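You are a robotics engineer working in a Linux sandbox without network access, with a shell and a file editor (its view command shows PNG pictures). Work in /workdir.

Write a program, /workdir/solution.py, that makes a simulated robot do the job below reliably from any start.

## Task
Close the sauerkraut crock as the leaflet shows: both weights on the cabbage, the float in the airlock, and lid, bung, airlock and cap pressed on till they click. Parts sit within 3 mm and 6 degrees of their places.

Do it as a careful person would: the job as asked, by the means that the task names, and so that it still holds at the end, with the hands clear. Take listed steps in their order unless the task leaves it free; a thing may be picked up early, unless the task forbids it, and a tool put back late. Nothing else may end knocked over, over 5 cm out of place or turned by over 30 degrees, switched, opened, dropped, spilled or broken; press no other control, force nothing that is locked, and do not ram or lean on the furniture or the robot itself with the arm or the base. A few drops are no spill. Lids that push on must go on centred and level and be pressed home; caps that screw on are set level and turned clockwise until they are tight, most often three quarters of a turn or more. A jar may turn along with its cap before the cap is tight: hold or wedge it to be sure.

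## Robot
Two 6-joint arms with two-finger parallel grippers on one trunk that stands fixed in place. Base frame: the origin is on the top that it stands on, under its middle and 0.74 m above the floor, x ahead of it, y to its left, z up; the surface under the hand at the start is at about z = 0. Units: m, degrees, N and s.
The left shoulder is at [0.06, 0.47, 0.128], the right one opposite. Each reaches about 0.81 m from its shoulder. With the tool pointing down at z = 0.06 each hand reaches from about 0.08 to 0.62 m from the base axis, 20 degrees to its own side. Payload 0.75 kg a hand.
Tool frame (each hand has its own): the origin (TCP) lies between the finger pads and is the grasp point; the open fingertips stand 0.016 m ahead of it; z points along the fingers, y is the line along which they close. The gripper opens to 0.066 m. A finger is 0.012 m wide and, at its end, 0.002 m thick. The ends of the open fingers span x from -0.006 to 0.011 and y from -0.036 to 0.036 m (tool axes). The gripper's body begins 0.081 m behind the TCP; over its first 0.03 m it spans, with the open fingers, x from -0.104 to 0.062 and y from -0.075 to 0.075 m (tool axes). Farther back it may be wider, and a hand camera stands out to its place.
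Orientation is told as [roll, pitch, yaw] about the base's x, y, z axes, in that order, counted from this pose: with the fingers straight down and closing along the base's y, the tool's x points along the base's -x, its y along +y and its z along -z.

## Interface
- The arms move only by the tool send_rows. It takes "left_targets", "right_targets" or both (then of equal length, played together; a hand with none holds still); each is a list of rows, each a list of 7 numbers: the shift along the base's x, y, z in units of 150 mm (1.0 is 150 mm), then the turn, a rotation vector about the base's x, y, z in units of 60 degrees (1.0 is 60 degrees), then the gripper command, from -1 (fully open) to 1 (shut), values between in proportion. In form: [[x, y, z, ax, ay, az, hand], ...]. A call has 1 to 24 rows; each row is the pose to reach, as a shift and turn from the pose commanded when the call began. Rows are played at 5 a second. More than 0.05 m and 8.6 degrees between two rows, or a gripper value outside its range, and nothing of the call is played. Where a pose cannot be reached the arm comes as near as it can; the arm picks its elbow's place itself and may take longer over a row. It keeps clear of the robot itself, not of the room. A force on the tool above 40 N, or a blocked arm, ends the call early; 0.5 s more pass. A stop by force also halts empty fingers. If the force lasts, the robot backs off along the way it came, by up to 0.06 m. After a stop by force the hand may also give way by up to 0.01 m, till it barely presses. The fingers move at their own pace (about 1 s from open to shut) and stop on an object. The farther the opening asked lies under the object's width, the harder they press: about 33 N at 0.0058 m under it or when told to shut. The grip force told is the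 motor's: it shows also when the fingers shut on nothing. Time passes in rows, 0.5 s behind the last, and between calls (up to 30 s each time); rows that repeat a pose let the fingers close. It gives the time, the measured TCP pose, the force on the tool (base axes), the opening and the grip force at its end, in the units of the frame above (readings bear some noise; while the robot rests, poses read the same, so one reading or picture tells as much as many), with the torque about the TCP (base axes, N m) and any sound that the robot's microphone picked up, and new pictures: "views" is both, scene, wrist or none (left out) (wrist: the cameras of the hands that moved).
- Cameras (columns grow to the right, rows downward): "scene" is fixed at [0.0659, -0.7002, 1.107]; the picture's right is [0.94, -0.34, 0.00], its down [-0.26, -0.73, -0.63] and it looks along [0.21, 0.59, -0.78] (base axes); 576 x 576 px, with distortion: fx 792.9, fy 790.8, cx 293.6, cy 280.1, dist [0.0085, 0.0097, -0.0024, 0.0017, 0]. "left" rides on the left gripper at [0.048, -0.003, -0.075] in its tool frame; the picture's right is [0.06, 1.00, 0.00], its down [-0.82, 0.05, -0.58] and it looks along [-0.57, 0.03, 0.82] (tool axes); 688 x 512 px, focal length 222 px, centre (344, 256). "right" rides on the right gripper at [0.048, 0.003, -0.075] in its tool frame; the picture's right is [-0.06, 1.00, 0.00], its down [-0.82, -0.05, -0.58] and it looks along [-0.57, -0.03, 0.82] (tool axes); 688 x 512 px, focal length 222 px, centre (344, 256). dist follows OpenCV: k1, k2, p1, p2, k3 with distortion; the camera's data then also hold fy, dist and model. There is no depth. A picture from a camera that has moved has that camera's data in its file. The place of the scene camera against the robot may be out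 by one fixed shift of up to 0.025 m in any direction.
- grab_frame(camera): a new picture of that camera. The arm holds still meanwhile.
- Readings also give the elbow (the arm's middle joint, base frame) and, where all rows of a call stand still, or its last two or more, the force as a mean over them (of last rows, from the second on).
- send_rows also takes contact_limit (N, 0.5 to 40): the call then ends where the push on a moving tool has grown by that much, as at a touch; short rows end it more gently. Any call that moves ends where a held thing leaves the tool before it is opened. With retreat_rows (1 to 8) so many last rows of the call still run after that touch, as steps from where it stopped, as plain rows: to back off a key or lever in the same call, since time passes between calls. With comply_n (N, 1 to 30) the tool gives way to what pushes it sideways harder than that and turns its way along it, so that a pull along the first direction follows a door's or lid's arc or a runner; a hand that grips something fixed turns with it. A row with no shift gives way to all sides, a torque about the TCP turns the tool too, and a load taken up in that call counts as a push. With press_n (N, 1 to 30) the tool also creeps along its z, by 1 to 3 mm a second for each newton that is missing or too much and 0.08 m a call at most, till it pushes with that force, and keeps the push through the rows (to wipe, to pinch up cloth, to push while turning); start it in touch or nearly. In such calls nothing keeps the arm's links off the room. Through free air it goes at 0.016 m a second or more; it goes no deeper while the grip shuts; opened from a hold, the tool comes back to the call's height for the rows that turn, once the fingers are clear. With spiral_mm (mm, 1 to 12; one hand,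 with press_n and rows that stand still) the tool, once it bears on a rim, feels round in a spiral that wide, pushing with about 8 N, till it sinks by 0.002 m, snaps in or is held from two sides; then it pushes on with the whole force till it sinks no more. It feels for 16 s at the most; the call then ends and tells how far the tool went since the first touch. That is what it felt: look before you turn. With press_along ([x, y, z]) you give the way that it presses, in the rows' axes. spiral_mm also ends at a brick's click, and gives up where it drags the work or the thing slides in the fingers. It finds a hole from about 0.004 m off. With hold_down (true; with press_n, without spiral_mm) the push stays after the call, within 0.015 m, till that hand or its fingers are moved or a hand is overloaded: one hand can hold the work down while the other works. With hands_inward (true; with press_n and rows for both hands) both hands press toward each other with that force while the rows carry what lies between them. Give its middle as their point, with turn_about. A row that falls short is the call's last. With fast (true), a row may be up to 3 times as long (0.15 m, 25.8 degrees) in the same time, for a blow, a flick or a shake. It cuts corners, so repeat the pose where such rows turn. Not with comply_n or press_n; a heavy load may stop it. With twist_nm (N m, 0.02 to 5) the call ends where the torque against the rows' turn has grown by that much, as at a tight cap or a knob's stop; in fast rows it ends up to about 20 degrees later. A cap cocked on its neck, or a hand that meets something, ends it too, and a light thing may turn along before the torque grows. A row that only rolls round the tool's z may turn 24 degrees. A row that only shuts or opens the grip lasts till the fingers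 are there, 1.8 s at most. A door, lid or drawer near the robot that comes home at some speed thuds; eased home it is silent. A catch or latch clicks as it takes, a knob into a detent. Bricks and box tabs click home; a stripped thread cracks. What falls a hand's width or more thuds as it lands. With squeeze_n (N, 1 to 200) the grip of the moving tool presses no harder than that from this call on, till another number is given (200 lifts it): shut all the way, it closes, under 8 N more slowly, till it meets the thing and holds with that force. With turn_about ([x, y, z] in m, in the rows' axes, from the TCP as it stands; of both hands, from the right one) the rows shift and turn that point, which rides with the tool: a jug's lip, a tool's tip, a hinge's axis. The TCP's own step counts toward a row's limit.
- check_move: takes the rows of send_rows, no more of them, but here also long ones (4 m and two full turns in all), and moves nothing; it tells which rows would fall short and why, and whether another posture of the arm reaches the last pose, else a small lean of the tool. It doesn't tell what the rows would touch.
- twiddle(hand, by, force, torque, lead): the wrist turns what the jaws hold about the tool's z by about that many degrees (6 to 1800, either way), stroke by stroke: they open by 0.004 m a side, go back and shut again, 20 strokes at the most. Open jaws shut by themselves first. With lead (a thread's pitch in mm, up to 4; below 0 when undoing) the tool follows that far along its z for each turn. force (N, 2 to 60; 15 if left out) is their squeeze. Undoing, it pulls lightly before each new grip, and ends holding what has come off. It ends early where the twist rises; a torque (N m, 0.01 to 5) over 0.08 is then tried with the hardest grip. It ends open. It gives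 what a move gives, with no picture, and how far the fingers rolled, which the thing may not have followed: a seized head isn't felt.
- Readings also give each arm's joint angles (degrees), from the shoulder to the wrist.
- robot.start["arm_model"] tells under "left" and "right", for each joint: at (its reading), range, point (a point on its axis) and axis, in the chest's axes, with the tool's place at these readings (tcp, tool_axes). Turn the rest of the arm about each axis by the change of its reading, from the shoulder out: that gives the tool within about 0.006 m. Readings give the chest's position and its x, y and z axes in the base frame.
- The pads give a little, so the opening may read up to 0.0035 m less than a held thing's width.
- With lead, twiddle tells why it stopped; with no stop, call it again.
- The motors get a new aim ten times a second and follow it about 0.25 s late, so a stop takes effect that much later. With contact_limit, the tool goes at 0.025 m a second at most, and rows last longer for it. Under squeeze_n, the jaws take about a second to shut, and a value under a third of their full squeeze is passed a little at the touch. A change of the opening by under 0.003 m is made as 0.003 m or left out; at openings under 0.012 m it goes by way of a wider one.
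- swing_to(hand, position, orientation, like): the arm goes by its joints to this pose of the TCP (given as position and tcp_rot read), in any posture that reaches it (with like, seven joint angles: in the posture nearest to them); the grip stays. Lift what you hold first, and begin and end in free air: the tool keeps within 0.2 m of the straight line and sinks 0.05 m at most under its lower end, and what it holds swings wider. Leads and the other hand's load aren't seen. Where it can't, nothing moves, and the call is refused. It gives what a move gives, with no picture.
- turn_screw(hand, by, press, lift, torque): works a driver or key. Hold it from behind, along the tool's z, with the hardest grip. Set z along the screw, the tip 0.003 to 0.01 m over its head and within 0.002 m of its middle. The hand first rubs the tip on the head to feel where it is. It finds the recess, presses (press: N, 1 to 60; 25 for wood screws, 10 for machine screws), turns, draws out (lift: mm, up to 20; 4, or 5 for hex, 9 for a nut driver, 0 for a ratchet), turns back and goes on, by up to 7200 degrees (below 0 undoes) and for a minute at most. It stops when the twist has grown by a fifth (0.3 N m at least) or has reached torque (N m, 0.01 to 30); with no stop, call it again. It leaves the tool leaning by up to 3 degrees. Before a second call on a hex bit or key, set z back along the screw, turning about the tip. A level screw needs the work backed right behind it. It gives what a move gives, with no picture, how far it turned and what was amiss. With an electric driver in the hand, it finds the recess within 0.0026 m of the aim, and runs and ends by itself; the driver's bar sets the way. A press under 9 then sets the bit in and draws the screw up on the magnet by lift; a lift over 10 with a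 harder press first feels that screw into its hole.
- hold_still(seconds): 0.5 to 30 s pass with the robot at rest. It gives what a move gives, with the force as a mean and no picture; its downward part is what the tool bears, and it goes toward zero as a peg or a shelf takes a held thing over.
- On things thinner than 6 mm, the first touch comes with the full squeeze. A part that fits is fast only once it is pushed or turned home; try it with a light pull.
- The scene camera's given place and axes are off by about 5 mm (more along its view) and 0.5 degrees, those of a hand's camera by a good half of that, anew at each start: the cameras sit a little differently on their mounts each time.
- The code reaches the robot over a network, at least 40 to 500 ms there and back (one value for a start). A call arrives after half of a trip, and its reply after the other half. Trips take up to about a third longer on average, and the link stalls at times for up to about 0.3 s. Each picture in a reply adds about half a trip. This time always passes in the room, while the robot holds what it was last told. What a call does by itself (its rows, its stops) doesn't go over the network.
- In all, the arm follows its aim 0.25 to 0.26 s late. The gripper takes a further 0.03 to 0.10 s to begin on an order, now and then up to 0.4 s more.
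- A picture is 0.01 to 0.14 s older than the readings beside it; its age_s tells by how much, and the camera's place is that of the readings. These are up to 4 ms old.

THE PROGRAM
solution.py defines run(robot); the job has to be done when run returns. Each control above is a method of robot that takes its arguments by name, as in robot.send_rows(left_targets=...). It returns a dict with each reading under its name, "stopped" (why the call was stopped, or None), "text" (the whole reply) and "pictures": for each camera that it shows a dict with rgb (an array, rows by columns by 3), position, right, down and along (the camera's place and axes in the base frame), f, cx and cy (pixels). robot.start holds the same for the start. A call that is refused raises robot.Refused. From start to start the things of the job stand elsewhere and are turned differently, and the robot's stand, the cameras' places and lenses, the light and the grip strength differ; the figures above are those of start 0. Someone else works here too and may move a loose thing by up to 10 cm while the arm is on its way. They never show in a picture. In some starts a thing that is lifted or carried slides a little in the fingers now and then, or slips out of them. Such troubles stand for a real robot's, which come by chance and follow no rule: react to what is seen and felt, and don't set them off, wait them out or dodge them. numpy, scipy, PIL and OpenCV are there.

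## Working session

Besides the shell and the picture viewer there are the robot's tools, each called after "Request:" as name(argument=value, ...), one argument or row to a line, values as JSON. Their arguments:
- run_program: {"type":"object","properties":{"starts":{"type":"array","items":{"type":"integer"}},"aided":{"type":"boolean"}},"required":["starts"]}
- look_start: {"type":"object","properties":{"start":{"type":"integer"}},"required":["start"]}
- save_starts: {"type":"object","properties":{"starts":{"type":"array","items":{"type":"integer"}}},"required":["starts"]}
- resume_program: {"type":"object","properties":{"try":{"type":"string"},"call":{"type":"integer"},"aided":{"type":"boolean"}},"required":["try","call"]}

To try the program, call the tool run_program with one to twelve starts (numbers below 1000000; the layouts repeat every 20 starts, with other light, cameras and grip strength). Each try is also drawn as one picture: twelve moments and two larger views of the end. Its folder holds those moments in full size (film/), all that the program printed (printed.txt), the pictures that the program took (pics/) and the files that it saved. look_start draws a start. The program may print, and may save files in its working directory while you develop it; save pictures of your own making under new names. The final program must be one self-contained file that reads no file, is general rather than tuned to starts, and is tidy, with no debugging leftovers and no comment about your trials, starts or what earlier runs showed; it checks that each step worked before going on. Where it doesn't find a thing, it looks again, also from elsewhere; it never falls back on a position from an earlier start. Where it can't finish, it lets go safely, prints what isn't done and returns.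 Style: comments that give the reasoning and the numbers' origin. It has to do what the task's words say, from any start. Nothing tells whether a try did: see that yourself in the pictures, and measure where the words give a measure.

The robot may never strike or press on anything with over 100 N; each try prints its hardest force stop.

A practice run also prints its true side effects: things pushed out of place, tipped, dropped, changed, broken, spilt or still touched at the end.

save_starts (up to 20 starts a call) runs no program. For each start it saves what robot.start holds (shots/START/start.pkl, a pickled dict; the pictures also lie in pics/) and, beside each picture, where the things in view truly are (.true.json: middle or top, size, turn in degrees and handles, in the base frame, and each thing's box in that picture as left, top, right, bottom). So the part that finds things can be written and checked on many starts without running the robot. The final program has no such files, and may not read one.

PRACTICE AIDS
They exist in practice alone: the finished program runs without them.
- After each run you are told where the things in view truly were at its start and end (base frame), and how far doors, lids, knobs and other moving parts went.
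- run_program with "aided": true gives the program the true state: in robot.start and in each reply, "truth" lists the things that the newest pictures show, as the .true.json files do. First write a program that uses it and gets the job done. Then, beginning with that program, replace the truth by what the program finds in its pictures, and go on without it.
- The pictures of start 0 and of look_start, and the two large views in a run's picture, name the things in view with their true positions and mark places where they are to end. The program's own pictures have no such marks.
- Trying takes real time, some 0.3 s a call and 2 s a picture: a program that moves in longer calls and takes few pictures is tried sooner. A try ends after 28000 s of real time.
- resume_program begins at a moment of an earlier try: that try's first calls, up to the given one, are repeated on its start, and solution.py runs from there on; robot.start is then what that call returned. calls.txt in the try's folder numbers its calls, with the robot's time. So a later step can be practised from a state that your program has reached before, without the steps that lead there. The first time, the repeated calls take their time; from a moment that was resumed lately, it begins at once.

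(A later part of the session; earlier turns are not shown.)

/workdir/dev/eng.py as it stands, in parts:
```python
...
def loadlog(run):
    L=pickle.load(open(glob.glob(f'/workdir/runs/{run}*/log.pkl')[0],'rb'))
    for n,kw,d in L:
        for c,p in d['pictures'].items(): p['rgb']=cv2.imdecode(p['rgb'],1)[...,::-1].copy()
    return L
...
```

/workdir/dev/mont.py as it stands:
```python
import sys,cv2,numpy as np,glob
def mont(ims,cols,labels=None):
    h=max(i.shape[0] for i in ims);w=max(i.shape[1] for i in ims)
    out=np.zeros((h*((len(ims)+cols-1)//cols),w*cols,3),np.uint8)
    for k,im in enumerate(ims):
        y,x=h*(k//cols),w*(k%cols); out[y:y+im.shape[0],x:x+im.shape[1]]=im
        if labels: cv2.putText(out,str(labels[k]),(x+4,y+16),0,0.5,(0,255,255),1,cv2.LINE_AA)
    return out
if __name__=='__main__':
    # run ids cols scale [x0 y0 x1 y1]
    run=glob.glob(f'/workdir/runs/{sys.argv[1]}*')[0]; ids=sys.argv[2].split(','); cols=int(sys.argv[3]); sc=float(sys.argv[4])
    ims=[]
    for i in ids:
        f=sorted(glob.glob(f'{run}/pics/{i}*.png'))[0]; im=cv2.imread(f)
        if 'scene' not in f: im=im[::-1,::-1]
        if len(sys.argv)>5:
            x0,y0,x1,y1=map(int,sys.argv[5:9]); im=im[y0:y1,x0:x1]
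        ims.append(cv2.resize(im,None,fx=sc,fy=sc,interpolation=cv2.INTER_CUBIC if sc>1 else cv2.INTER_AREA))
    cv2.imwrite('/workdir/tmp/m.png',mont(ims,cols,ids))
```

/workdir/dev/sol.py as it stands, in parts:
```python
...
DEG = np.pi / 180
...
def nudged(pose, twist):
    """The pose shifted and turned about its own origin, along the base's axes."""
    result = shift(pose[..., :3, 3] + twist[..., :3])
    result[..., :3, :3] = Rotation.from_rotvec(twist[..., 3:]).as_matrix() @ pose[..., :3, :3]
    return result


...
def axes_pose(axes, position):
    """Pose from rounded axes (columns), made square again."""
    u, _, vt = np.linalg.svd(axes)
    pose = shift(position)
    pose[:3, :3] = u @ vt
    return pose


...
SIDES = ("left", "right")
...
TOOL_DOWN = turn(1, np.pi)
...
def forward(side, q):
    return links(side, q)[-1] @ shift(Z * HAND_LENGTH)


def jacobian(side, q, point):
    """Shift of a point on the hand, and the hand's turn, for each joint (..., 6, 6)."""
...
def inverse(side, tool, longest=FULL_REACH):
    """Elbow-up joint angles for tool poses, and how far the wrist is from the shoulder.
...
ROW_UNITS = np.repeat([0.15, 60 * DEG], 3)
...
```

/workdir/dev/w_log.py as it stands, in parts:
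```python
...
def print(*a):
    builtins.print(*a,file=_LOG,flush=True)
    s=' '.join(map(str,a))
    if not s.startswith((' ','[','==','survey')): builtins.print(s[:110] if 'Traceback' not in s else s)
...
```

```bash
cd /workdir/dev; cat lg.sh ed.py build.sh replay.py t3.py; ls ../runs | tail -12; ls ../runs/016_start0; cat ../runs/016_start0/detail.txt | cut -c1-260 | tail -60
```

```text
#!/bin/bash
# lg.sh RUN_START [from-regex] [lines]
d=$(ls -d /workdir/runs/$1* | head -1); f=$d/detail.txt; [ -f $f ] || f=$d/printed.txt
grep -v -e "None \['stops so far[^']*'\]" -e "None \['head pan[^']*'\]" $f | sed -e "s/, 'stops so far[^']*'//" -e 's/  */ /g' -e 's/\[ /[/g' | awk -v pat="${2:-.}" 'f||$0~pat{f=1;print}' | head -${3:-400} | cut -c1-${4:-210}
def sub(f,a,b):
    f='/workdir/dev/'+f;s=open(f).read();assert s.count(a)==1,(f,a,s.count(a));open(f,'w').write(s.replace(a,b))
def between(f,a,b,new):
    f='/workdir/dev/'+f;s=open(f).read();i=s.index(a);j=s.index(b,i);open(f,'w').write(s[:i]+new+s[j:])
#!/bin/bash
cd /workdir/dev; cat src/*.py > sol.py
if [ "$1" = final ]; then cp sol.py ../solution.py; elif [ -n "$1" ]; then cat sol.py "$@" > ../solution.py; fi
# replays a logged run through the current ../solution.py (open loop)
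import sys,os,glob,eng
sys.path.insert(0,'/workdir');import solution
run=glob.glob(f'/workdir/runs/{sys.argv[1]}*')[0];L=eng.loadlog(sys.argv[1])
class Fake:
    class Refused(Exception): pass
    def __init__(s): s.start=L[0][2];s.i=0
    def __getattr__(s,name):
        def f(**kw):
            s.i+=1;assert L[s.i][0]==name,(s.i,name,L[s.i][0]);return L[s.i][2]
        return f
os.makedirs('/workdir/tmp/rp',exist_ok=True);os.chdir('/workdir/tmp/rp');solution.run(Fake())
from tl import *
class Rb: pass
def layout(s):
    d=pickle.load(open(f'../shots/{s}/start.pkl','rb'));T=[]
    for c in('scene','left','right'):
        for t in json.load(open(f'../shots/{s}/pics/000_{c}.true.json'))['things']:
            if not any(u['name']==t['name'] and norm(np.subtract(u['centre'],t['centre']))<.005 for u in T): T.append(t)
    w=World();r=Rb();r.start=d;arms=[Arm(r,w,s) for s in SIDES];inv_nm={v:k for k,v in NM.items()}
    for t in T:
        if t['name'] in inv_nm:
            sh=inv_nm[t['name']];p=turn(2,(t['yaw']+(180 if sh is CUP else 0))*DEG)@RESTS[sh][0]
            p=shift((np.array(t['centre'])-centre(sh,p))*[1,1,0])@p;w.parts.append(Part(sh,p,FOUND))
    return w,arms,T
if __name__=='__main__':
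  for s in range(20):
    w,arms,T=layout(s);pl=Planner(w,arms);c=[p for p in w.parts if p.shape is CROCK][0];line=f'{s} crock {c.pose[:2,3]} ';t0=time.time()
    for sh,z in((WEIGHT,.098),(LID,.127),(BUNG,.149),(CUP,.153),(FLOAT,.21),(CAP,.217)):
        for p in [p for p in w.parts if p.shape is sh]:
            goals=raised(c.pose,z)@(SPINS[::2] if sh is WEIGHT else np.eye(4)[None])
            b=min(pl.options(p,p.pose,goals),key=lambda x:x.cost)
            line+=f'| {sh.name[:3]} '+(f'{b.arm.side[0]} {b.cost:.1f} {lean_of(p.pose@b.grasp@TOOL_DOWN)/DEG:.0f}/{lean_of(b.goal@b.grasp@TOOL_DOWN)/DEG:.0f} ' if b.arm else f'NONE{p.pose[:2,3]} ')
    print(line,round(time.time()-t0,1))
008_start4
009_start4
010_start4
011_start4
012_start4
013_start4
014_start4
015_start4
016_start0
016_start1
016_start2
016_start4
calls.txt
film
film.png
log.pkl
pics
printed.txt
solution.py
states.pklcat: ../runs/016_start0/detail.txt: No such file or directory
```

```bash
cd /workdir/dev; ./lg.sh 016_start4 | cut -c1-240 | head -220
```

```text
survey cpu 10 85.3
 crock [329. 25. 68.] 8 err[-0.8 -1.7 -0.4] tilt 0.1/0
 lid [234. -206. 18.] 10 err[-2.1 -1.1 0.1] tilt 0.1/0
 weight [343. 221. 8.] 9 err[0.5 -1.9 -0.7] tilt 0.1/0
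 weight [253. 348. 7.] 8 err[2. -1.1 -0.9] tilt 0.2/0
 cap [480. 20. 8.] 4 err[-0.9 -3.8 -0. ] tilt 0.0/0
 bung [173. -3. 13.] 8 err[-1.2 -0.7 0.1] tilt 0.1/0
 float [477. 174. 18.] 8 err[0.6 -2.5 -0.1] tilt 0.2/0
 airlock [431. -353. 18.] 9 err[-3.1 -2.7 -0.6] tilt 90.2/90
 left dq [0.14, -0.06, -0.36, -1.67, -0.48, -3.57] sd [0.17, 0.1, 0.14, 0.03, 0.11, 0.4] mount [0.1 1.7 1.1]mm [0.3 0. -0.1]deg base [-0.3 1.2 0.9] 1.0
 right dq [-0.21, -0.15, 0.32, -0.32, 1.01, 2.16] sd [0.16, 0.07, 0.13, 0.03, 0.1, 0.4] mount [-0.3 1.1 -1.1]mm [-0.1 0. 0. ]deg base [-0. -1. 0.1] 1.0
== take weight left 0.9 lean 10 at [253. 348. 7.] to [329. 25. 98.]
[35] t101 look l gap 36.1 | weight err[2.2 -1.1 -1. ] tilt 0.1/0 sup 0.99
[37] t103 look l gap 36.1 | weight err[2.2 -1. -1. ] tilt 0.1/0 sup 0.96
 lower 0.5 from [-2.8 0.5 23.5] via [-2.2 0.3 23.2] [0.6 0.3 15.1] [-0.6 0.7 6. ] [-0.3 -0.4 0.5] ang [-0.1 -0.8 0.1] F[0.7 -0.4 3.3]
[45] t114 look l gap 13.6 | held weight err[1.8 -1.5 -0.9] tilt 0.7/1 sup 0.89 slid [-0.2 -0. -0.1]mm [-0. -0.1 0. ]deg
[48] t122 look l gap 13.6 | crock err[-0.6 -1.9 -0.3] tilt 0.1/0 sup 0.95 | held weight err[0.3 -2.5 -1.2] tilt 1.6/2 sup 0.96 slid [0.2 0.1 -0.3]mm [0.3 -0.5 0.2]deg
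 lower -0.4 from [2.5 -0.3 6. ] via [0.8 -0.5 5.8] [0.3 0.8 -0.4] ang [1.6 0.3 0. ] F[7.3 -11.5 0.8]
[51] t126 look l gap 13.6 | crock err[-0.5 -1.9 -0.4] tilt 0.1/0 sup 0.92 | held weight err[0.4 -2.7 -1.7] tilt 1.5/2 sup 0.96 slid [-0.1 0. 0. ]mm [-0. -0.1 -0. ]deg
 lower -1.0 from [0.3 0.8 17.6] via [-1. -0.1 13.2] [-0.7 0.1 6. ] [-0.4 -0.7 2.1] [0.1 0.7 -1. ] ang [1.3 0.2 0.2] F[6.1 -8.5 -1.1]
 lower -0.1 from [-1.6 -0.3 24. ] via [-1.5 0.4 19. ] [-1.1 1.3 11.3] [0.6 -0.7 8.6] [-0.6 0.9 3.1] [0.1 -0.7 -0.1] ang [0.7 -0.8 -0.2] F[1.5 -2.5 -1.4]
[64] t144 look l gap 66.0 | weight err[-0.3 -3.1 -1.1] tilt 0.1/0 sup 0.93
 sits weight True [-0.2 -0.9 -0.6]mm [-0. 0.1 -60.3]deg
== take weight left 1.4 lean 10 at [343. 221. 8.] to [330. 25. 98.]
[68] t155 look l gap 36.1 | weight err[0.8 -2.1 -0.7] tilt 0.2/0 sup 0.95
[70] t157 look l gap 36.1 | weight err[0.8 -2.1 -0.7] tilt 0.2/0 sup 0.98
 lower -0.2 from [1.8 1.9 22. ] via [0.3 0.3 21.7] [-0.6 1.4 12. ] [-0.6 -0.9 3.9] [-0.1 -0. -0.2] ang [-0.3 0.4 0.2] F[1.8 -0.2 4.8]
[78] t167 look l gap 13.6 | held weight err[0.9 -1.9 -0.8] tilt 1.3/1 sup 0.98 slid [-0.4 -0.1 -0.2]mm [0. 0. 0.]deg
[81] t178 look l gap 13.6 | crock err[-0.4 -1.7 -0.3] tilt 0.1/0 sup 0.92 | held weight err[0.4 -2.1 -1.3] tilt 4.5/4 sup 0.94 slid [-0.3 0.1 0.3]mm [-0.3 -0.5 0.1]deg
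 lower 0.2 from [2. 0.5 19. ] via [-1.1 -0.8 15.2] [-0.9 0.3 5.5] [-0.7 0.3 2.4] [0.4 0.7 0.2] ang [0.2 -0.3 -0.2] F[5.1 -9.3 0.3]
[86] t184 look l gap 13.6 | crock err[-0.4 -1.7 -0.3] tilt 0.1/0 sup 0.89 | held weight err[0.4 -2.1 -1.4] tilt 0.3/0 sup 0.91 slid [0. -0. 0.]mm [-0. -0.1 -0. ]deg
 lower -1.9 from [0.5 0.2 18.2] via [-0. 0. 11.4] [0.2 1. 5.4] [-0.8 0.4 1.3] [0.3 0.5 1.1] [-0. 0.3 -1.9] ang [-0.2 -0.2 -0.1] F[5.2 -8.9 -0.4]
 lower 0.3 from [1.7 1.3 23.1] via [0. 0.9 17.9] [1. -0.3 13.9] [-0.3 1. 7.8] [-0.1 0.6 3.2] [-0.2 0.5 0.3] ang [-1.1 -0.1 -0.2] F[4.9 -8.1 3.1]
[100] t204 look l gap 66.0 | weight err[0. -2.5 -1.1] tilt 0.1/0 sup 0.93
 sits weight True [-0.3 0.9 -0.6]mm [0. -0.1 119.5]deg
== take lid right 1.0 lean 20 at [234. -206. 18.] to [330. 25. 127.]
[104] t217 look r gap 66.0 | lid err[-2. -1.1 0.3] tilt 0.1/0 sup 0.91
[106] t219 look r gap 66.0 | lid err[-2. -1.1 0.3] tilt 0.1/0 sup 0.89
 lower 0.6 from [-1.2 0.8 25.6] via [-0.8 -0.2 16.6] [-1.4 0.3 7.6] [-0.4 -0.3 0.6] ang [0.2 -0.5 0. ] F[0.1 0.6 3.6]
[113] t228 look r gap 45.3 | held lid err[-2.4 -1.4 0.2] tilt 0.1/0 sup 0.90 slid [0.1 0.1 0. ]mm [0.3 -0.2 0. ]deg
[116] t236 look r gap 45.3 | crock err[-0.2 -1.8 -0.2] tilt 0.1/0 sup 0.95 | held lid err[-0.6 -3.9 1. ] tilt 0.8/1 sup 0.96 slid [-0. -0. -0.]mm [-0.1 0. 0. ]deg
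[118] t240 look r gap 45.3 | held lid err[-0.7 -2.4 0.5] tilt 1.4/1 sup 0.92 slid [0. -0. -0.]mm [0.1 -0. -0. ]deg
 lower -5.0 from [0.3 3. 9.2] via [-0.8 0. 8.2] [-0.3 0.7 4.8] [0.2 0.2 -5. ] ang [-1.7 0.2 -0. ] F[6.5 12.3 0.4]
[122] t244 look r gap 45.3 | held lid err[-0.8 -2.1 0.4] tilt 1.7/2 sup 0.92 slid [-0. 0. 0.]mm [-0. -0. 0.]deg
 lower 1.4 from [0.3 0.2 9.1] via [-0.2 -1.7 3.8] [-0.3 0. 2. ] [0.1 0.1 1.9] [-0.7 -0.3 1.5] [-0.6 0.1 1.4] [-0. 0.2 1.4] ang [-0.6 -0. -0.3] F[2.1 4.3 1.2]
 press [-0.3 -0.3 -0.5]mm [0.1 -0. 0. ]deg F[2.3 3.7 4.8] gap 45.3
 press [-0.5 -0.8 -0.6]mm [0. 0.1 0. ]deg F[-0.2 1.3 6.9] gap 45.3
 press [-0.5 -0.9 -0.7]mm [0. 0.1 0.1]deg F[3.7 4.1 11.9] gap 45.3
 press [-0.4 -1. -0.8]mm [0. 0. 0.1]deg F[3.1 7.3 16.1] gap 45.3
 press [-0.8 -1.2 -2.2]mm [-0.1 -0. 0.4]deg F[5. 7.3 17.8] gap 45.3
 [135] send_rows: None ['heard: snap']
 press [-0.4 -0.8 -3.3]mm [0.1 -0. 0.4]deg F[7.5 10.9 24.5] gap 45.3
 press [-0.4 -0.9 -3.1]mm [0. -0.1 0.4]deg F[3.6 5.9 2.6] gap 45.3
[140] t269 look r gap 66.0 | crock err[-0.2 -2.1 -0.4] tilt 0.0/0 sup 0.95
== take bung right 2.8 lean 23 at [173. -3. 14.] to [330. 25. 149.]
[143] t275 look r gap 60.0 | bung err[-0.6 -0.6 0.4] tilt 0.1/0 sup 0.85
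 glide miss [-2.8 -5.6 -5.3]mm [-0.8 0.4 0.1]deg F[0.4 0.8 3. ]
[145] t277 look r gap 60.0 | bung err[-0.6 -0.6 0.4] tilt 0.1/0 sup 0.79
 lower -0.7 from [-2.9 -5.9 19.7] via [-0.6 -5.1 14.6] [0.9 -1.3 16.1] [1.1 3.3 11. ] [0.9 1.8 10.2] [-0.4 0.9 2.1] [-0.1 -0.5 -0.7] ang [-0.1 0.5 -0.1] F[-0.1 -1.4 1.9]
[155] t291 look r gap 33.8 | held bung err[-0.6 0.1 -1.2] tilt 0.5/0 sup 0.81 slid [0.2 0.3 -0.2]mm [-0.1 0. -0. ]deg
[157] t295 look r gap 33.6 | crock err[-0.4 -2. -0.2] tilt 0.1/0 sup 0.91 | held bung err[0.1 -1. -0.7] tilt 0.3/0 sup 0.82 slid [0.1 0.1 -0.1]mm [-0. 0. -0.]deg
 lower -5.5 from [0.5 4.1 24.9] via [-0.3 1.7 23.7] [0.9 2.6 12.4] [-0.3 0.4 11.3] [1. 0.5 5.6] [1.2 0.2 -5.1] [0.2 -0.2 -5.5] ang [-1.5 1.1 -0. ] F[3.1 6.9 2.1]
[164] t304 look r gap 35.0 | crock err[-0.4 -2. -0.2] tilt 0.0/0 sup 0.86 | held bung err[-0.2 -2. 0.5] tilt 2.0/2 sup 0.75 slid [-0.3 -0.8 0.5]mm [-0.1 0.1 -0. ]deg
 lower 0.8 from [-0.1 -1.3 15.2] via [0.1 -0.2 8.8] [-0.2 -0. 1.1] [-0. 0.2 1. ] [0.1 0.4 0.8] ang [-1. 1.2 -0.3] F[5. 10.1 3.6]
 press [-0.3 -0.6 -0.1]mm [-0.2 0. -0. ]deg F[4.4 7.7 5.4] gap 34.5
 press [-0.5 -0.6 -0.2]mm [-0.1 0. -0. ]deg F[4.7 9. 9.1] gap 34.5
 press [-0.5 -0.9 -0.1]mm [-0.1 0. -0. ]deg F[-0.8 0.8 7. ] gap 34.5
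 press [-0.6 -0.9 -0.2]mm [-0. 0.1 0. ]deg F[0.3 2.8 11.2] gap 34.3
 press [-0.6 -0.9 -0.3]mm [0. 0.1 0. ]deg F[3.6 5.7 17.2] gap 34.3
 press [-0.7 -0.9 -0.4]mm [-0.1 0. 0. ]deg F[3.3 6. 20.7] gap 34.3
 press [-0.7 -0.9 -0.5]mm [-0. 0.1 0.1]deg F[5.4 10.4 27.5] gap 34.3
 press [-0.7 -0.9 -0.6]mm [-0. 0.1 0.1]deg F[3.6 9.2 31.8] gap 34.3
 press [-0.7 -0.9 -0.6]mm [-0. 0.1 0.1]deg F[4.7 9.3 35.8] gap 34.3
 [179] send_rows: stopped in row 3 (right hand): the force on the tool passed its limit at 40 N (the readings are from after the stop); the commanded pose is now the measured one ['stops so far: 1, the hardest 
 press [-0.7 -1. -0.1]mm [0. 0. 0.2]deg F[-0.8 0.5 1.4] gap 34.3
[183] t330 look r gap 66.0 | bung err[-0.5 -2.5 0.6] tilt 0.8/0 sup 0.79
the bung didn't click
== take bung left 3.4 lean 23 at [329. 25. 164.] to [330. 25. 149.]
[190] t347 look l gap 59.8 | bung err[-0.4 -2.2 0.8] tilt 0.1/0 sup 0.99
[192] t349 look l gap 59.8 | bung err[-0.3 -2.1 1. ] tilt 0.3/0 sup 0.98
 lower -0.9 from [0.1 0.4 22.7] via [-0.7 0.3 13.3] [-0.8 0.3 3.8] [-0.1 -0.6 1.5] [0.5 0.9 -0.5] [-0.2 0.1 -0.9] ang [-0.4 -0.1 -0. ] F[1.4 -1.4 3. ]
[201] t362 look l gap 35.2 | held bung err[-0.3 -2.5 1. ] tilt 5.0/5 sup 0.84 slid [1.1 -2.2 -0.3]mm [-4.7 -2.5 0.2]deg
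[203] t364 look l gap 35.2 | crock err[-0.2 -2.1 -0.2] tilt 0.0/0 sup 0.96 | held bung err[0.3 -2. 0.8] tilt 0.0/0 sup 0.79 slid [-0. 0.1 0. ]mm [-0. 0.1 0. ]deg
 lower -1.1 from [-1.5 0.1 23.4] via [0.4 -3. 19.1] [0.6 -0.8 17.5] [-0.4 0. 6.3] [-0.6 0.7 -0.6] [0.6 -0.4 -1.1] ang [0.5 -0.3 -0.3] F[3.5 -5.5 2.8]
[209] t371 look l gap 35.0 | crock err[-0.2 -2.1 -0.2] tilt 0.0/0 sup 0.9 | held bung err[0.3 -1.6 1.1] tilt 0.6/1 sup 0.79 slid [-0. 0. 0.]mm [0.1 0.1 -0. ]deg
 lower 1.0 from [0.5 -0.4 18.7] via [-0.8 -0.2 13.7] [0.1 -0.2 7.2] [-0.3 0.1 2.2] [-0. -0. 1.7] [0.5 -0.3 1.3] [0.5 -0.4 1.2] [0.5 -0.6 1. ] ang [-0. -0.4 0.1] F[3.4 -4.3 7.8]
 press [-0.3 0.1 -0.1]mm [-0.1 -0. 0. ]deg F[-0.1 1.4 8.3] gap 34.0
 press [-0.6 0.5 -0.3]mm [-0.1 -0. 0. ]deg F[3.3 -3.3 15.5] gap 34.0
 [220] send_rows: None ['heard: snap']
 press [-0.4 0.4 -1. ]mm [-0. 0.1 0.3]deg F[-0.3 2.8 13.8] gap 34.3
 press [-0.4 0.4 -1.1]mm [-0.1 0.3 0.3]deg F[2.7 -2.8 7.5] gap 34.0
[225] t394 look l gap 66.0 | crock err[-0.2 -2.1 -0.2] tilt 0.1/0 sup 0.98
== take airlock right 3.4 lean 8 at [431. -353. 18.] to [330. 25. 153.]
[230] t410 look r gap 60.0 | airlock err[-2.9 -2.9 -0.5] tilt 90.1/90 sup 0.94
[232] t412 look r gap 60.0 | airlock err[-2.9 -2.9 -0.3] tilt 90.1/90 sup 0.89
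 lower -2.4 from [-0.2 -1. 21.5] via [0.2 -0.8 12.1] [0.2 -0.9 3.5] [-1. -1. -1.] [-1.2 -0.4 -2.2] [0.1 -0.2 -2.4] ang [0.1 0.3 -0.6] F[-0.7 0.3 0.3]
[241] t424 look r gap 36.3 | held airlock err[-3. -2.9 1.1] tilt 89.8/90 sup 0.85 slid [0. -0. 0.]mm [-0.1 -0.1 -0. ]deg
[244] t434 look r gap 36.3 | crock err[-0.2 -2.2 -0.2] tilt 0.0/0 sup 0.9 | held airlock err[-0.8 -2.7 0.7] tilt 1.9/2 sup 0.85 slid [0.2 -0. 0. ]mm [0. -0.1 0. ]deg
 lower 8.0 from [4.9 0.3 17.9] via [1.7 0.3 14.1] [-0.7 -0.8 11.2] [0.2 -1.5 8. ] ang [-2. -1.1 -0.4] F[0.9 1.5 2.3]
[248] t438 look r gap 36.3 | crock err[-0.2 -2.1 -0.2] tilt 0.0/0 sup 0.91 | held airlock err[-0.9 -3.4 0.7] tilt 2.3/2 sup 0.90 slid [-0.1 0. 0. ]mm [0. 0. 0.]deg
 lower 20.4 from [0. -1.6 35.9] via [-1.2 -0.9 31.4] [0.7 -0.5 28. ] [-0.2 -0.3 23.7] [-1.5 0.3 20.4] ang [-0.6 -2.1 0.4] F[1.1 0. 4.2]
the airlock caught on an edge
[255] t448 look r gap 36.3 | held airlock err[-0.3 -2.9 0.2] tilt 2.8/3 sup 0.88 slid [0.6 0.1 -0.1]mm [0. -0.4 -0. ]deg
[261] t472 look r gap 36.3 | crock err[-0.2 -2.1 -0.3] tilt 0.0/0 sup 0.93 | held airlock err[-0.7 -2.5 0.5] tilt 1.0/1 sup 0.88 slid [0.2 0. -0.1]mm [-0. -0.1 -0. ]deg
 lower 0.7 from [-3.8 0.6 27.8] via [-4. 2.2 30.3] [-0.6 -0. 31.4] [-0.4 -0.2 23.6] [-0.8 0.6 16.3] [0.2 -0.5 7.5] [-0.8 -0.4 1. ] [0.1 -1. -0.5] [0. 0.1 0.7] ang [0.4 -4.4 0.1] F[-0.9 -2.5 0.8]
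[270] t483 look r gap 36.3 | crock err[-0.2 -2. -0.3] tilt 0.0/0 sup 0.87 | held airlock err[-0.7 -2.6 0.2] tilt 4.4/4 sup 0.87 slid [-0.4 -0.1 0.1]mm [-0.1 0.1 0. ]deg
 lower 28.4 from [-0.5 -0.3 28.6] via [-3.7 2.9 23.7] [-0.6 1.2 26.2] [0.8 0.7 28.4] ang [-0.1 -0.8 -0.1] F[1.9 2. -0.3]
the airlock caught on an edge
[276] t492 look r gap 36.3 | held airlock err[-0.6 -2.5 0.3] tilt 1.2/1 sup 0.87 slid [0.3 -0.2 -0. ]mm [-0.1 -0.1 0. ]deg
[281] t515 look r gap 35.9 | crock err[-0.3 -2. -0.3] tilt 0.0/0 sup 0.93 | held airlock err[-0.4 -3.2 1. ] tilt 2.4/2 sup 0.87 slid [1.2 0.2 0. ]mm [0.2 -0.1 0. ]deg
 lower 0.9 from [-2.8 -0. 28.3] via [-0.7 0.3 23.9] [-1. -0.6 16.6] [0.6 -0.2 6.5] [-0.3 -0.4 0.9] ang [-0.3 1.1 -0.1] F[1.6 1.2 2.7]
[286] t520 look r gap 35.7 | crock err[-0.3 -2.1 -0.3] tilt 0.0/0 sup 0.89 | held airlock err[0.2 -2.8 0.3] tilt 1.3/1 sup 0.90 slid [-0.1 0.1 0. ]mm [0.1 0. -0. ]deg
 lower 1.9 from [-0.3 -0.9 28.7] via [0.3 0.4 24.2] [-0.8 -0.4 19. ] [0.1 -0.4 13.5] [-0.3 -0.3 8.2] [0.2 0.2 2.2] [0.2 0.2 2. ] [-0.1 0.8 2. ] [-0.2 1. 1.9] ang [1.5 1. -0.1] F[2.8 1.1 8.1]
 press [-0.6 0.1 -0.5]mm [-0.3 -0.6 0.1]deg F[4.5 3.8 13.3] gap 35.2
 [297] send_rows: None ['heard: snap']
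 press [-0.7 -0.4 -1.7]mm [-0.6 -1.3 0.1]deg F[-2. 2.4 17.1] gap 35.2
 press [-0.3 -0.5 -1.5]mm [-0.2 -0.5 0. ]deg F[0.8 0.9 6.1] gap 35.2
[302] t543 look r gap 66.0 | crock err[-0.3 -1.9 -0.3] tilt 0.1/0 sup 0.92
== take float left 2.9 lean 23 at [477. 174. 18.] to [330. 25. 205.]
[307] t559 look l gap 49.9 | float err[0.8 -2.7 -0.1] tilt 0.4/0 sup 0.99
[309] t562 look l gap 49.9 | float err[0.7 -2.7 -0. ] tilt 0.4/0 sup 0.97
 lower -1.7 from [-4. 2.2 18.9] via [-1.3 1.5 18.9] [-0.7 0.2 10.9] [0.2 0.9 3. ] [0.7 0.9 -0.6] [-0.7 -0.1 -1.7] ang [-0.5 -0. -0.4] F[2.3 -1.5 1.9]
[318] t574 look l gap 22.3 | held float err[2.1 -4.3 -0.3] tilt 3.6/1 sup 1.00 slid [-0. -0. -0.1]mm [1.7 2.2 0. ]deg
[320] t579 look l gap 22.3 | held float err[3. -3.3 0.1] tilt 0.6/3 sup 0.97 slid [0.1 -0. -0.1]mm [0. -0. 0.]deg
 lower 0.4 from [1. 2.7 38.1] via [-0.1 -0.3 30.2] [-0.5 0.4 22.8] [-0.2 1.4 13.6] [-0.3 -0.1 6.8] [-0.3 -0.1 0.4] ang [-0.9 -0.9 -0.1] F[1.1 0.4 3.7]
[329] t592 look l gap 66.0 | float err[2. -1.9 0. ] tilt 0.2/0 sup 0.99
== take float left 2.9 lean 23 at [390. 299. 18.] to [329. 25. 205.]
[332] t596 look l gap 49.9 | float err[1.9 -2. 0.2] tilt 0.3/0 sup 0.99
[334] t598 look l gap 49.9 | float err[1.9 -1.9 0.2] tilt 0.3/0 sup 0.99
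 lower -0.3 from [-0.7 -1. 26.7] via [-1.9 -0.5 16.7] [-0.1 0.3 8.7] [-0.4 -0. -0.3] ang [0.3 -0.3 0.1] F[0. 1. 1.8]
[341] t609 look l gap 22.3 | held float err[1.9 -2.2 -0.2] tilt 0.6/0 sup 0.90 slid [0.2 -0.1 -0.3]mm [-0. -0.1 -0. ]deg
[343] t615 look l gap 22.3 | crock err[-0.4 -1.8 -0.2] tilt 0.1/0 sup 0.94 | held float err[-0.6 -1.5 1.1] tilt 0.5/1 sup 0.93 slid [-0.2 0.3 -0.8]mm [0.1 -0. 0. ]deg
 lower 0.4 from [4. -4.5 20.8] via [1.8 -1.5 18.7] [2.7 -2.9 2.2] [-0.6 -0.5 2.7] [-0. -0.7 0.4] ang [2. 1.3 0.2] F[6.6 -9.6 4.9]
[348] t620 look l gap 22.3 | crock err[-0.3 -1.9 -0.2] tilt 0.1/0 sup 0.95 | held float err[0.5 -2.3 0.1] tilt 6.3/3 sup 0.98 slid [-0.1 0. -0.8]mm [2.5 3. 0. ]deg
 lower -0.7 from [-0.2 -0.6 30.9] via [0.4 -3.3 24. ] [1.1 -0.3 23.1] [0.6 0.2 16.8] [0.5 0.5 10.9] [0.6 0.9 6.1] [-0.2 0.2 -0.7] ang [1.2 1.1 0.2] F[6.1 -9.1 3.6]
[358] t636 look l gap 66.0 | float err[0.3 -2.1 0.4] tilt 0.1/0 sup 0.81
 sits float True [-0.5 1. 0.1]mm [0.1 0.1 -20. ]deg
== take cap left 4.9 lean 30 at [480. 20. 8.] to [330. 25. 217.]
[361] t643 look l gap 66.0 | cap err[-0.7 -3.9 -0.2] tilt 0.1/0 sup 1.0
 glide miss [-0.8 5.5 -6.3]mm [0.8 1. 0.2]deg F[0.3 0.2 2.4]
[363] t645 look l gap 66.0 | cap err[-0.6 -3.9 -0.3] tilt 0.2/0 sup 0.95
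 lower -1.7 from [-1.2 6.2 18.5] via [-1.3 1.3 13.3] [1.1 -1.8 9. ] [0.7 -1.2 -1.1] [-1.3 0.1 -1.9] [-1. -0. -1.9] [-0.7 -0.4 -1.7] ang [0.2 -0.1 -0. ] F[-1.9 1.3 3.1]
[373] t658 look l gap 43.2 | held cap err[-0.6 -3.7 0. ] tilt 0.8/1 sup 0.93 slid [-0.1 0. 0.1]mm [-0. -0. 0.]deg
[375] t663 look l gap 43.2 | crock err[-0.2 -2. -0.1] tilt 0.0/0 sup 0.92 | held cap err[0.7 -2.7 -0.1] tilt 1.8/2 sup 0.87 slid [0. -0. -0.1]mm [-0. 0. -0.]deg
 lower 0.1 from [4.1 -4.4 30.6] via [-2.3 -0.8 30.5] [-2.7 -0.4 30.2] [-1.2 -0.6 30.8] [-0.2 0.3 22.5] [0.3 0.1 14.4] [0.2 0.1 3.7] [-0.2 -0.4 0.1] ang [-0. -1.4 -0.2] F[4.9 -7.3 3.7]
[383] t673 look l gap 43.2 | crock err[-0.2 -2. -0.1] tilt 0.0/0 sup 0.93 | held cap err[0.4 -2.2 -0.4] tilt 1.5/1 sup 0.93 slid [0. -0. 0.]mm [-0. 0. -0.]deg
 lower 2.0 from [-0.2 -0.1 19.2] via [0.2 0.8 12.7] [-0.2 0.2 9.6] [0.4 0.1 6.1] [0.2 0.1 2. ] [0.1 -0.1 2. ] ang [-1.1 -1.8 -0. ] F[3.8 -7.2 5.2]
 press [0. 0.2 -0.1]mm [-0.1 -0.1 -0. ]deg F[3.4 -6.3 7.4] gap 42.8
 press [0.2 0.4 -0.4]mm [0. -0.4 -0.1]deg F[4.9 -7.9 11.6] gap 42.8
 press [0.2 0.2 -0.8]mm [0. -0.4 -0.1]deg F[5.2 -9.6 15.4] gap 42.8
 [393] send_rows: None ['heard: snap']
 press [-0. 0. -1.6]mm [-0. -0.4 -0.1]deg F[3.8 -8.4 18. ] gap 42.8
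 press [0.1 -0.1 -1.6]mm [-0.1 -0.4 -0.1]deg F[0.5 -2. 0.1] gap 42.8
[398] t695 look l gap 65.8 | crock err[-0.5 -1.4 -0.2] tilt 0.3/0 sup 0.93
END cpu 37 t 699.8 calls 400
```

```bash
cd /workdir/dev; cat eng.py | head -40; cat tl.py; cat > j1.py <<'E'
from tl import *
import sys,eng
np.set_printoptions(precision=2,suppress=True,linewidth=200,formatter={'float':lambda x:f'{x:6.2f}'})
def track(run):
    L=eng.loadlog(run);cmd={};out=[]
    def rd(rep,s): return axes_pose(Rotation.from_euler("xyz", rep[s+"_tcp_rot"], degrees=True).as_matrix(),rep[s+'_position'])@TOOL_DOWN
    for s in SIDES: cmd[s]=rd(L[0][2],s)
    for i,(n,kw,rep) in enumerate(L):
        if n!='send_rows': continue
        s='left' if 'left_targets' in kw else 'right';rows=np.array(kw[s+'_targets'])
        cmd[s]=nudged(cmd[s],rows[-1,:6]*ROW_UNITS)
        if rep['stopped']: cmd[s]=rd(rep,s)
        ja=np.array(rep[s+'_joint angles'])
        out.append((i,s,len(rows),inverse(s,cmd[s])[0],inverse(s,rd(rep,s))[0],np.array(rep[s+'_force']),rep['time_s']))
    return out
if __name__=='__main__':
    o=track(sys.argv[1]);a,b=map(int,sys.argv[2:4]);prev={}
    for i,s,n,aim,q,F,t in o:
        if a<=i<=b and s in prev:
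            pa,pq=prev[s];J=jacobian(s,q,forward(s,q)[:3,3])
            print(i,s[0],f'{n:2d}','daim',(aim-pa)[:5]/DEG,'dq',(q-pq)[:5]/DEG,'lag',(aim-q)[:5]/DEG,'F',np.round(F).astype(int),'dz',f'{J[2]@(aim-pa)*1e3:.1f} {J[2]@(q-pq)*1e3:.1f}')
        prev[s]=aim,q
E
python3 j1.py 016_start4 116 136; echo; python3 j1.py 016_start4 156 168; echo;  python3 j1.py 016_start4 242 275
```

```text
import pickle, glob, json, numpy as np, cv2
from scipy.spatial.transform import Rotation as Rot
from scipy.optimize import least_squares
from scipy.ndimage import gaussian_filter1d
np.set_printoptions(precision=4,suppress=True,linewidth=170)
R0=np.diag([-1.,1,-1])
def rv(v): return Rot.from_rotvec(v).as_matrix()
def logr(R): return Rot.from_matrix(R).as_rotvec()
def eul(r): return Rot.from_euler('xyz',r,degrees=True).as_matrix()@R0
def T(R,p):
    M=np.eye(4);M[:3,:3]=R;M[:3,3]=p;return M
inv=np.linalg.inv
def ap(M,P): return P@M[:3,:3].T+M[:3,3]
def loadlog(run):
    L=pickle.load(open(glob.glob(f'/workdir/runs/{run}*/log.pkl')[0],'rb'))
    for n,kw,d in L:
        for c,p in d['pictures'].items(): p['rgb']=cv2.imdecode(p['rgb'],1)[...,::-1].copy()
    return L
class View:
    def __init__(s,p):
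        s.rgb=p['rgb'];s.img=p['rgb'].astype(np.float32);s.f=p['f'];s.fy=p.get('fy',p['f']);s.c=np.array([p['cx'],p['cy']])-0.5
        R=np.array([p['right'],p['down'],p['along']]).T;u,_,vt=np.linalg.svd(R);s.pose=T(u@vt,p['position'])
        s.dist=p.get('dist')
        s.dark=cv2.dilate((cv2.GaussianBlur(s.img,(0,0),1).max(2)<55).astype(np.uint8),np.ones((7,7)))
    def proj(s,Pc):
        x=Pc[...,:2]/np.maximum(Pc[...,2:],1e-3)
        if s.dist is not None:
            k1,k2,p1,p2,k3=s.dist;r2=np.minimum((x**2).sum(-1,keepdims=True),4);a,b=x[...,:1],x[...,1:]
            x=x*(1+k1*r2+k2*r2**2)+np.concatenate([2*p1*a*b+p2*(r2+2*a*a),p1*(r2+2*b*b)+2*p2*a*b],-1)
        return x*[s.f,s.fy]+s.c
def circ(r,z,n,a0=0,a1=2*np.pi,c=(0,0)):
    a=a0+(np.arange(n)+.5)*(a1-a0)/n
    return np.c_[c[0]+r*np.cos(a),c[1]+r*np.sin(a),np.full(n,z)],np.c_[-np.sin(a),np.cos(a),0*a]
def line(a,b,n):
    a,b=np.array(a,float),np.array(b,float);t=(np.arange(n)[:,None]+.5)/n
    return a+t*(b-a),np.tile((b-a)/np.linalg.norm(b-a),(n,1))
def sil(r,z0,z1,eye,n):
    d=np.hypot(*eye[:2]);a=np.arctan2(eye[1],eye[0]);b=np.arccos(min(r/d,1))
    return [line([r*np.cos(a+s*b),r*np.sin(a+s*b),z0],[r*np.cos(a+s*b),r*np.sin(a+s*b),z1],n) for s in(-1,1)]
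D=dict(cR=.078,cH=.135,cr=.064,cl=.125,cb=.075,cz=.09,
from sol import *
import sol,pickle,json,time,eng,glob,sys
from mont import mont
np.set_printoptions(precision=2,suppress=True,linewidth=200)
NM={CROCK:'sauerkraut crock',WEIGHT:'crock weight',LID:'crock lid',BUNG:'rubber bung',CUP:'airlock cup',FLOAT:'airlock float',CAP:'airlock cap'}
def centre(shape,pose): return carry(pose,[0,.0315,.0153]) if shape is WEIGHT else carry(pose,shape.middle)
def terr(shape,pose,truth):
    c=centre(shape,pose);T=[np.array(t['centre']) for t in truth if t['name']==NM[shape]]
    return min((c-t for t in T),key=norm)*1e3 if T else np.full(3,np.nan)
def draw(view,things,scale=1,others=()):
    im=cv2.resize(view.rgb[...,::-1],None,fx=scale,fy=scale,interpolation=cv2.INTER_CUBIC)
    for sh,p in things:
        _,px,_=view.visible_edges(sh,p,[t for t in things if t[1] is not p])
        for x,y in (px+.5)*scale-.5: cv2.circle(im,(int(round(x)),int(round(y))),0 if scale<2 else 1,(255,0,255),-1)
    return np.ascontiguousarray(im[::-1,::-1])
117 r 10 daim [ 18.69  -7.87  13.76  -6.63  -7.04] dq [ 18.45  -6.18  13.46  -6.34  -7.20] lag [  0.47  -2.34   0.79  -1.16  -0.76] F [ 6 11  0] dz -1.0 -15.8
119 r  3 daim [  0.00  -0.00  -0.01  -0.19   0.46] dq [  0.01  -0.57   1.07  -0.22  -0.20] lag [  0.46  -1.78  -0.29  -1.13  -0.10] F [ 7 13  1] dz -0.5 -1.0
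120 r  3 daim [ -0.00  -0.22   1.94  -0.11  -1.78] dq [  0.00  -0.05   0.78  -0.04  -0.93] lag [  0.45  -1.94   0.87  -1.20  -0.95] F [ 4 10  1] dz -8.2 -3.4
121 r  3 daim [ -0.00  -0.11   1.10  -0.09  -0.91] dq [  0.05  -0.06   1.95  -0.27  -1.80] lag [  0.40  -1.99   0.02  -1.02  -0.06] F [ 6 12  0] dz -4.9 -9.8
123 r  3 daim [  0.00  -0.08   1.28  -0.00  -1.15] dq [ -0.03  -0.39   1.64  -0.07  -1.15] lag [  0.43  -1.69  -0.34  -0.95  -0.06] F [ 4  7 -2] dz -6.1 -5.3
124 r  3 daim [  0.00  -0.02   0.76   0.07  -0.99] dq [ -0.02  -0.13   0.66   0.25  -1.02] lag [  0.45  -1.58  -0.23  -1.14  -0.02] F [ 4  8 -1] dz -3.5 -1.7
125 r  3 daim [  0.00  -0.01   0.40  -0.06  -0.40] dq [  0.00  -0.02   0.08  -0.12  -0.14] lag [  0.45  -1.56   0.09  -1.09  -0.29] F [ 4 10  2] dz -2.0 -0.1
126 r  3 daim [ -0.00  -0.01   0.39   0.03  -0.35] dq [ -0.06  -0.29   0.57   0.31  -0.40] lag [  0.50  -1.29  -0.10  -1.37  -0.24] F [ 0  0 -2] dz -1.9 -0.4
127 r  3 daim [  0.00  -0.00   0.29  -0.11  -0.38] dq [ -0.01  -0.10   0.23   0.04  -0.33] lag [  0.51  -1.19  -0.04  -1.51  -0.30] F [ 1  0 -2] dz -1.4 -0.1
128 r  3 daim [ -0.00  -0.00   0.27  -0.10  -0.30] dq [  0.04  -0.19   0.38  -0.24  -0.49] lag [  0.47  -1.01  -0.15  -1.38  -0.11] F [2 4 1] dz -1.3 0.0
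129 r  5 daim [  0.00   0.00   0.00   0.00   0.00] dq [  0.02  -0.02  -0.01  -0.04   0.02] lag [  0.45  -0.99  -0.13  -1.34  -0.14] F [2 5 1] dz 0.0 0.2
130 r  3 daim [ -0.00   0.63   0.53   0.09   0.21] dq [  0.01  -0.17   0.41  -0.01  -0.33] lag [  0.43  -0.19  -0.01  -1.24   0.40] F [2 4 5] dz -9.9 -0.5
131 r  3 daim [ -0.00   0.50   0.52   0.07   0.07] dq [ -0.05  -0.05   0.08   0.13   0.07] lag [  0.48   0.36   0.43  -1.30   0.40] F [0 1 7] dz -8.4 -0.1
132 r  3 daim [ -0.00   0.50   0.44   0.07   0.15] dq [ -0.02  -0.02   0.06   0.05  -0.04] lag [  0.50   0.89   0.81  -1.28   0.58] F [ 4  4 12] dz -8.0 -0.1
133 r  3 daim [ -0.00   0.51   0.44   0.07   0.15] dq [  0.02  -0.01   0.04  -0.12  -0.03] lag [  0.47   1.41   1.21  -1.09   0.75] F [ 3  7 16] dz -8.0 -0.1
134 r  3 daim [ -0.00   0.51   0.44   0.07   0.15] dq [  0.03  -0.01   0.26  -0.01  -0.16] lag [  0.44   1.92   1.39  -1.02   1.06] F [ 5  7 18] dz -8.0 -1.4
135 r  3 daim [ -0.00   0.51   0.69   0.06  -0.10] dq [ -0.06  -0.02   0.28   0.13  -0.47] lag [  0.50   2.44   1.79  -1.09   1.42] F [ 8 11 24] dz -9.3 -1.1
136 r  5 daim [  0.01  -3.16  -2.40  -0.44  -1.25] dq [  0.03  -0.02   0.00  -0.12   0.02] lag [  0.48  -0.70  -0.61  -1.40   0.15] F [4 6 3] dz 48.4 0.2

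156 r 16 daim [-16.01  12.17 -46.93   4.64  34.69] dq [-15.83  11.60 -47.69   4.51  35.23] lag [  0.15  -0.26  -0.53  -0.99  -0.28] F [ -6 -10  -5] dz 139.4 149.2
158 r  3 daim [  0.00  -0.00  -0.00  -0.25   0.67] dq [ -0.02   0.01  -0.00  -0.10   0.70] lag [  0.17  -0.27  -0.53  -1.14  -0.30] F [-5 -9 -5] dz -0.9 -1.0
159 r  3 daim [ -0.00  -0.41   2.42  -0.18  -1.79] dq [ -0.00   0.10   1.99  -0.15  -1.99] lag [  0.17  -0.78  -0.10  -1.16  -0.10] F [2 5 1] dz -9.4 -11.3
160 r  3 daim [  0.00  -0.00  -0.00  -0.06   0.48] dq [ -0.05  -0.06   0.16   0.16   0.50] lag [  0.22  -0.72  -0.26  -1.38  -0.12] F [0 2 0] dz -0.6 -1.1
161 r  3 daim [  0.00  -0.30   2.23  -0.10  -1.88] dq [ -0.01   0.02   1.07  -0.29  -1.09] lag [  0.23  -1.03   0.89  -1.20  -0.92] F [2 5 3] dz -9.1 -5.7
162 r  3 daim [  0.00  -0.16   1.33   0.10  -1.02] dq [ -0.08   0.06   1.87   0.13  -1.63] lag [  0.31  -1.25   0.36  -1.22  -0.31] F [3 8 2] dz -5.8 -10.7
163 r  3 daim [  0.00  -0.00  -0.00   0.15   0.13] dq [ -0.00  -0.02   0.06   0.17   0.16] lag [  0.31  -1.23   0.29  -1.24  -0.34] F [3 7 2] dz -0.2 -0.4
165 r  3 daim [  0.00  -0.11   1.33   0.08  -1.41] dq [ -0.02  -0.07   1.35   0.06  -1.48] lag [  0.33  -1.27   0.27  -1.23  -0.27] F [4 8 2] dz -5.8 -6.2
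166 r  3 daim [ -0.00  -0.07   1.27   0.03  -1.22] dq [  0.05  -0.04   1.53  -0.04  -1.50] lag [  0.28  -1.31   0.01  -1.16   0.00] F [3 8 1] dz -6.0 -7.7
167 r  3 daim [  0.00  -0.01   0.23  -0.03  -0.24] dq [ -0.02  -0.12   0.27   0.05  -0.35] lag [  0.30  -1.19  -0.03  -1.25   0.12] F [3 8 1] dz -1.1 -0.1
168 r  3 daim [  0.00  -0.00   0.20  -0.03  -0.17] dq [ -0.01  -0.03   0.12  -0.02  -0.18] lag [  0.31  -1.16   0.05  -1.26   0.13] F [ 5 10  4] dz -1.1 -0.2

242 r 24 daim [ 21.78  -5.60   1.03  97.90 -16.97] dq [ 21.07  -5.79  -0.79  93.46 -20.56] lag [ -0.29  -0.51   2.25   6.03   1.23] F [4 5 1] dz 249.6 252.1
243 r 14 daim [ 13.16  -0.07   6.36  59.76 -20.26] dq [ 12.74  -0.32   6.26  58.76 -24.19] lag [  0.13  -0.26   2.35   7.03   5.15] F [ 5  5 -1] dz -74.1 -82.9
245 r  3 daim [ -0.04  -0.03   0.02  -3.12  -0.38] dq [  0.04   0.05   0.17  -3.15  -0.05] lag [  0.05  -0.34   2.20   7.06   4.82] F [ 4  6 -2] dz -3.0 -4.0
246 r  3 daim [ -0.02   0.82   0.83   0.52   1.26] dq [ -0.03  -0.04   0.95   0.92   1.30] lag [  0.07   0.52   2.09   6.66   4.78] F [1 2 1] dz -10.6 -2.8
247 r  3 daim [ -0.01   0.87   0.78   1.94   1.80] dq [  0.00   0.29   1.06   3.94   1.77] lag [  0.05   1.11   1.81   4.66   4.81] F [1 2 2] dz -8.0 -3.4
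249 r  3 daim [ -0.01   0.62   0.47   1.09   1.66] dq [  0.06   0.53   0.70   1.26   1.61] lag [ -0.02   1.20   1.58   4.50   4.86] F [0 2 2] dz -4.0 -4.9
250 r  3 daim [ -0.00   0.64   0.46   1.49   1.46] dq [ -0.01   0.59   0.52   2.85   1.42] lag [ -0.02   1.25   1.52   3.14   4.90] F [2 1 2] dz -4.3 -3.6
251 r  3 daim [ -0.00   0.64   0.46   0.50   1.17] dq [ -0.01   0.41   0.33   0.06   0.69] lag [ -0.01   1.48   1.65   3.58   5.38] F [1 0 2] dz -5.8 -4.3
252 r  3 daim [ -0.00   0.65   0.44   0.86   1.14] dq [ -0.08   0.46   0.54   0.46   1.58] lag [  0.06   1.67   1.56   3.98   4.94] F [1 0 4] dz -5.6 -3.4
253 r  3 daim [  0.00   0.00   0.00   0.00   0.00] dq [ -0.02   0.02   0.03  -0.00   0.05] lag [  0.09   1.65   1.53   3.99   4.89] F [2 0 4] dz 0.0 -0.3
254 r  8 daim [  0.00  -4.96  -3.69  -6.01  -6.45] dq [ -0.03  -3.03  -3.42  -9.15  -6.33] lag [  0.12  -0.29   1.27   7.12   4.77] F [ 0  0 -6] dz 55.0 32.4
256 r 24 daim [  0.45  -4.84  -9.85 -55.49  -7.96] dq [  0.95  -4.32 -10.21 -63.58  -4.45] lag [ -0.39  -0.80   1.63  15.21   1.26] F [-1 -1 -3] dz 79.7 68.3
257 r 24 daim [  5.07   1.09  -4.28 -87.51   3.75] dq [  4.54   0.19  -2.57 -72.57   5.09] lag [  0.14   0.10  -0.08   0.27  -0.08] F [-3 -4 -2] dz 2.9 -4.7
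258 r 24 daim [  5.94  -0.05   3.72 -86.53  -1.11] dq [  5.17   0.24   1.29 -73.55  -2.12] lag [  0.92  -0.20   2.34 -12.71   0.93] F [1 1 0] dz 62.6 67.1
259 r 24 daim [  0.18   4.27   9.81 -57.79   6.49] dq [  0.96   3.25   9.70 -61.06   3.34] lag [  0.14   0.82   2.46  -9.44   4.08] F [-1  1  4] dz -49.2 -42.9
260 r  6 daim [  0.00   0.75   1.23  -3.42   1.26] dq [  0.08   0.54   1.56  -4.68   1.36] lag [  0.07   1.02   2.13  -8.18   3.98] F [1 1 2] dz -10.5 -9.8
262 r  3 daim [ -0.05   0.01  -0.02  -0.86   0.82] dq [  0.01   0.04   0.19  -2.83   0.44] lag [  0.00   0.98   1.92  -6.21   4.36] F [0 0 2] dz 3.1 1.8
263 r  3 daim [ -0.02  -0.00  -0.00   0.58   0.63] dq [  0.01   0.03   0.03   1.22   0.98] lag [ -0.03   0.95   1.89  -6.85   4.00] F [1 1 2] dz 1.2 1.0
264 r  3 daim [ -0.02   0.83   0.82  -1.98   1.44] dq [ -0.02   0.67   0.82  -2.28   1.06] lag [ -0.03   1.11   1.89  -6.55   4.38] F [0 0 2] dz -8.7 -7.8
265 r  3 daim [ -0.00   0.88   0.78  -1.70   1.57] dq [ -0.03   0.77   0.74  -2.62   1.18] lag [  0.00   1.22   1.92  -5.63   4.77] F [1 1 2] dz -8.5 -7.5
266 r  3 daim [  0.00   0.91   0.74  -1.08   1.49] dq [  0.04   0.86   0.91  -1.47   1.78] lag [ -0.03   1.27   1.75  -5.23   4.49] F [1 0 1] dz -9.1 -8.8
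267 r  3 daim [  0.00   0.80   0.56  -1.17   1.25] dq [  0.03   0.61   0.80  -1.87   1.27] lag [ -0.06   1.47   1.51  -4.53   4.47] F [0 1 3] dz -7.3 -6.5
268 r  3 daim [ -0.01   0.12   0.05  -0.35   0.58] dq [ -0.03   0.15   0.05   0.21   0.17] lag [ -0.04   1.44   1.51  -5.10   4.88] F [1 0 1] dz 0.5 -1.5
269 r  3 daim [  0.00   0.01  -0.02  -0.38   0.31] dq [ -0.04   0.08   0.01  -0.97   0.36] lag [  0.00   1.37   1.49  -4.51   4.84] F [-1 -2  1] dz 1.3 1.1
271 r  5 daim [ -0.66  -1.68  -1.92   1.73  -5.21] dq [ -0.44  -0.12  -1.52   2.84  -5.00] lag [ -0.22  -0.18   1.09  -5.61   4.62] F [ 0  1 -5] dz 14.6 -3.8
272 r  3 daim [ -0.03  -0.01   0.01   0.80   0.24] dq [ -0.12  -0.14  -0.06   0.72   0.43] lag [ -0.14  -0.05   1.16  -5.53   4.43] F [ 0  3 -4] dz 0.0 2.5
273 r  3 daim [ -0.01   0.61   0.49  -0.59   0.73] dq [ -0.05  -0.07   0.02  -0.24   0.47] lag [ -0.09   0.64   1.62  -5.87   4.68] F [2 2 0] dz -7.1 2.1
274 r  3 daim [  0.00   0.00   0.00   0.00   0.00] dq [  0.05   0.00  -0.00   0.26   0.08] lag [ -0.14   0.63   1.62  -6.13   4.60] F [2 2 0] dz 0.0 -0.0
275 r  8 daim [  0.00  -4.53  -4.20   7.47  -6.02] dq [  0.03  -3.34  -3.80  10.59  -4.84] lag [ -0.16  -0.55   1.23  -9.25   3.42] F [ 1  1 -5] dz 55.9 41.2
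```

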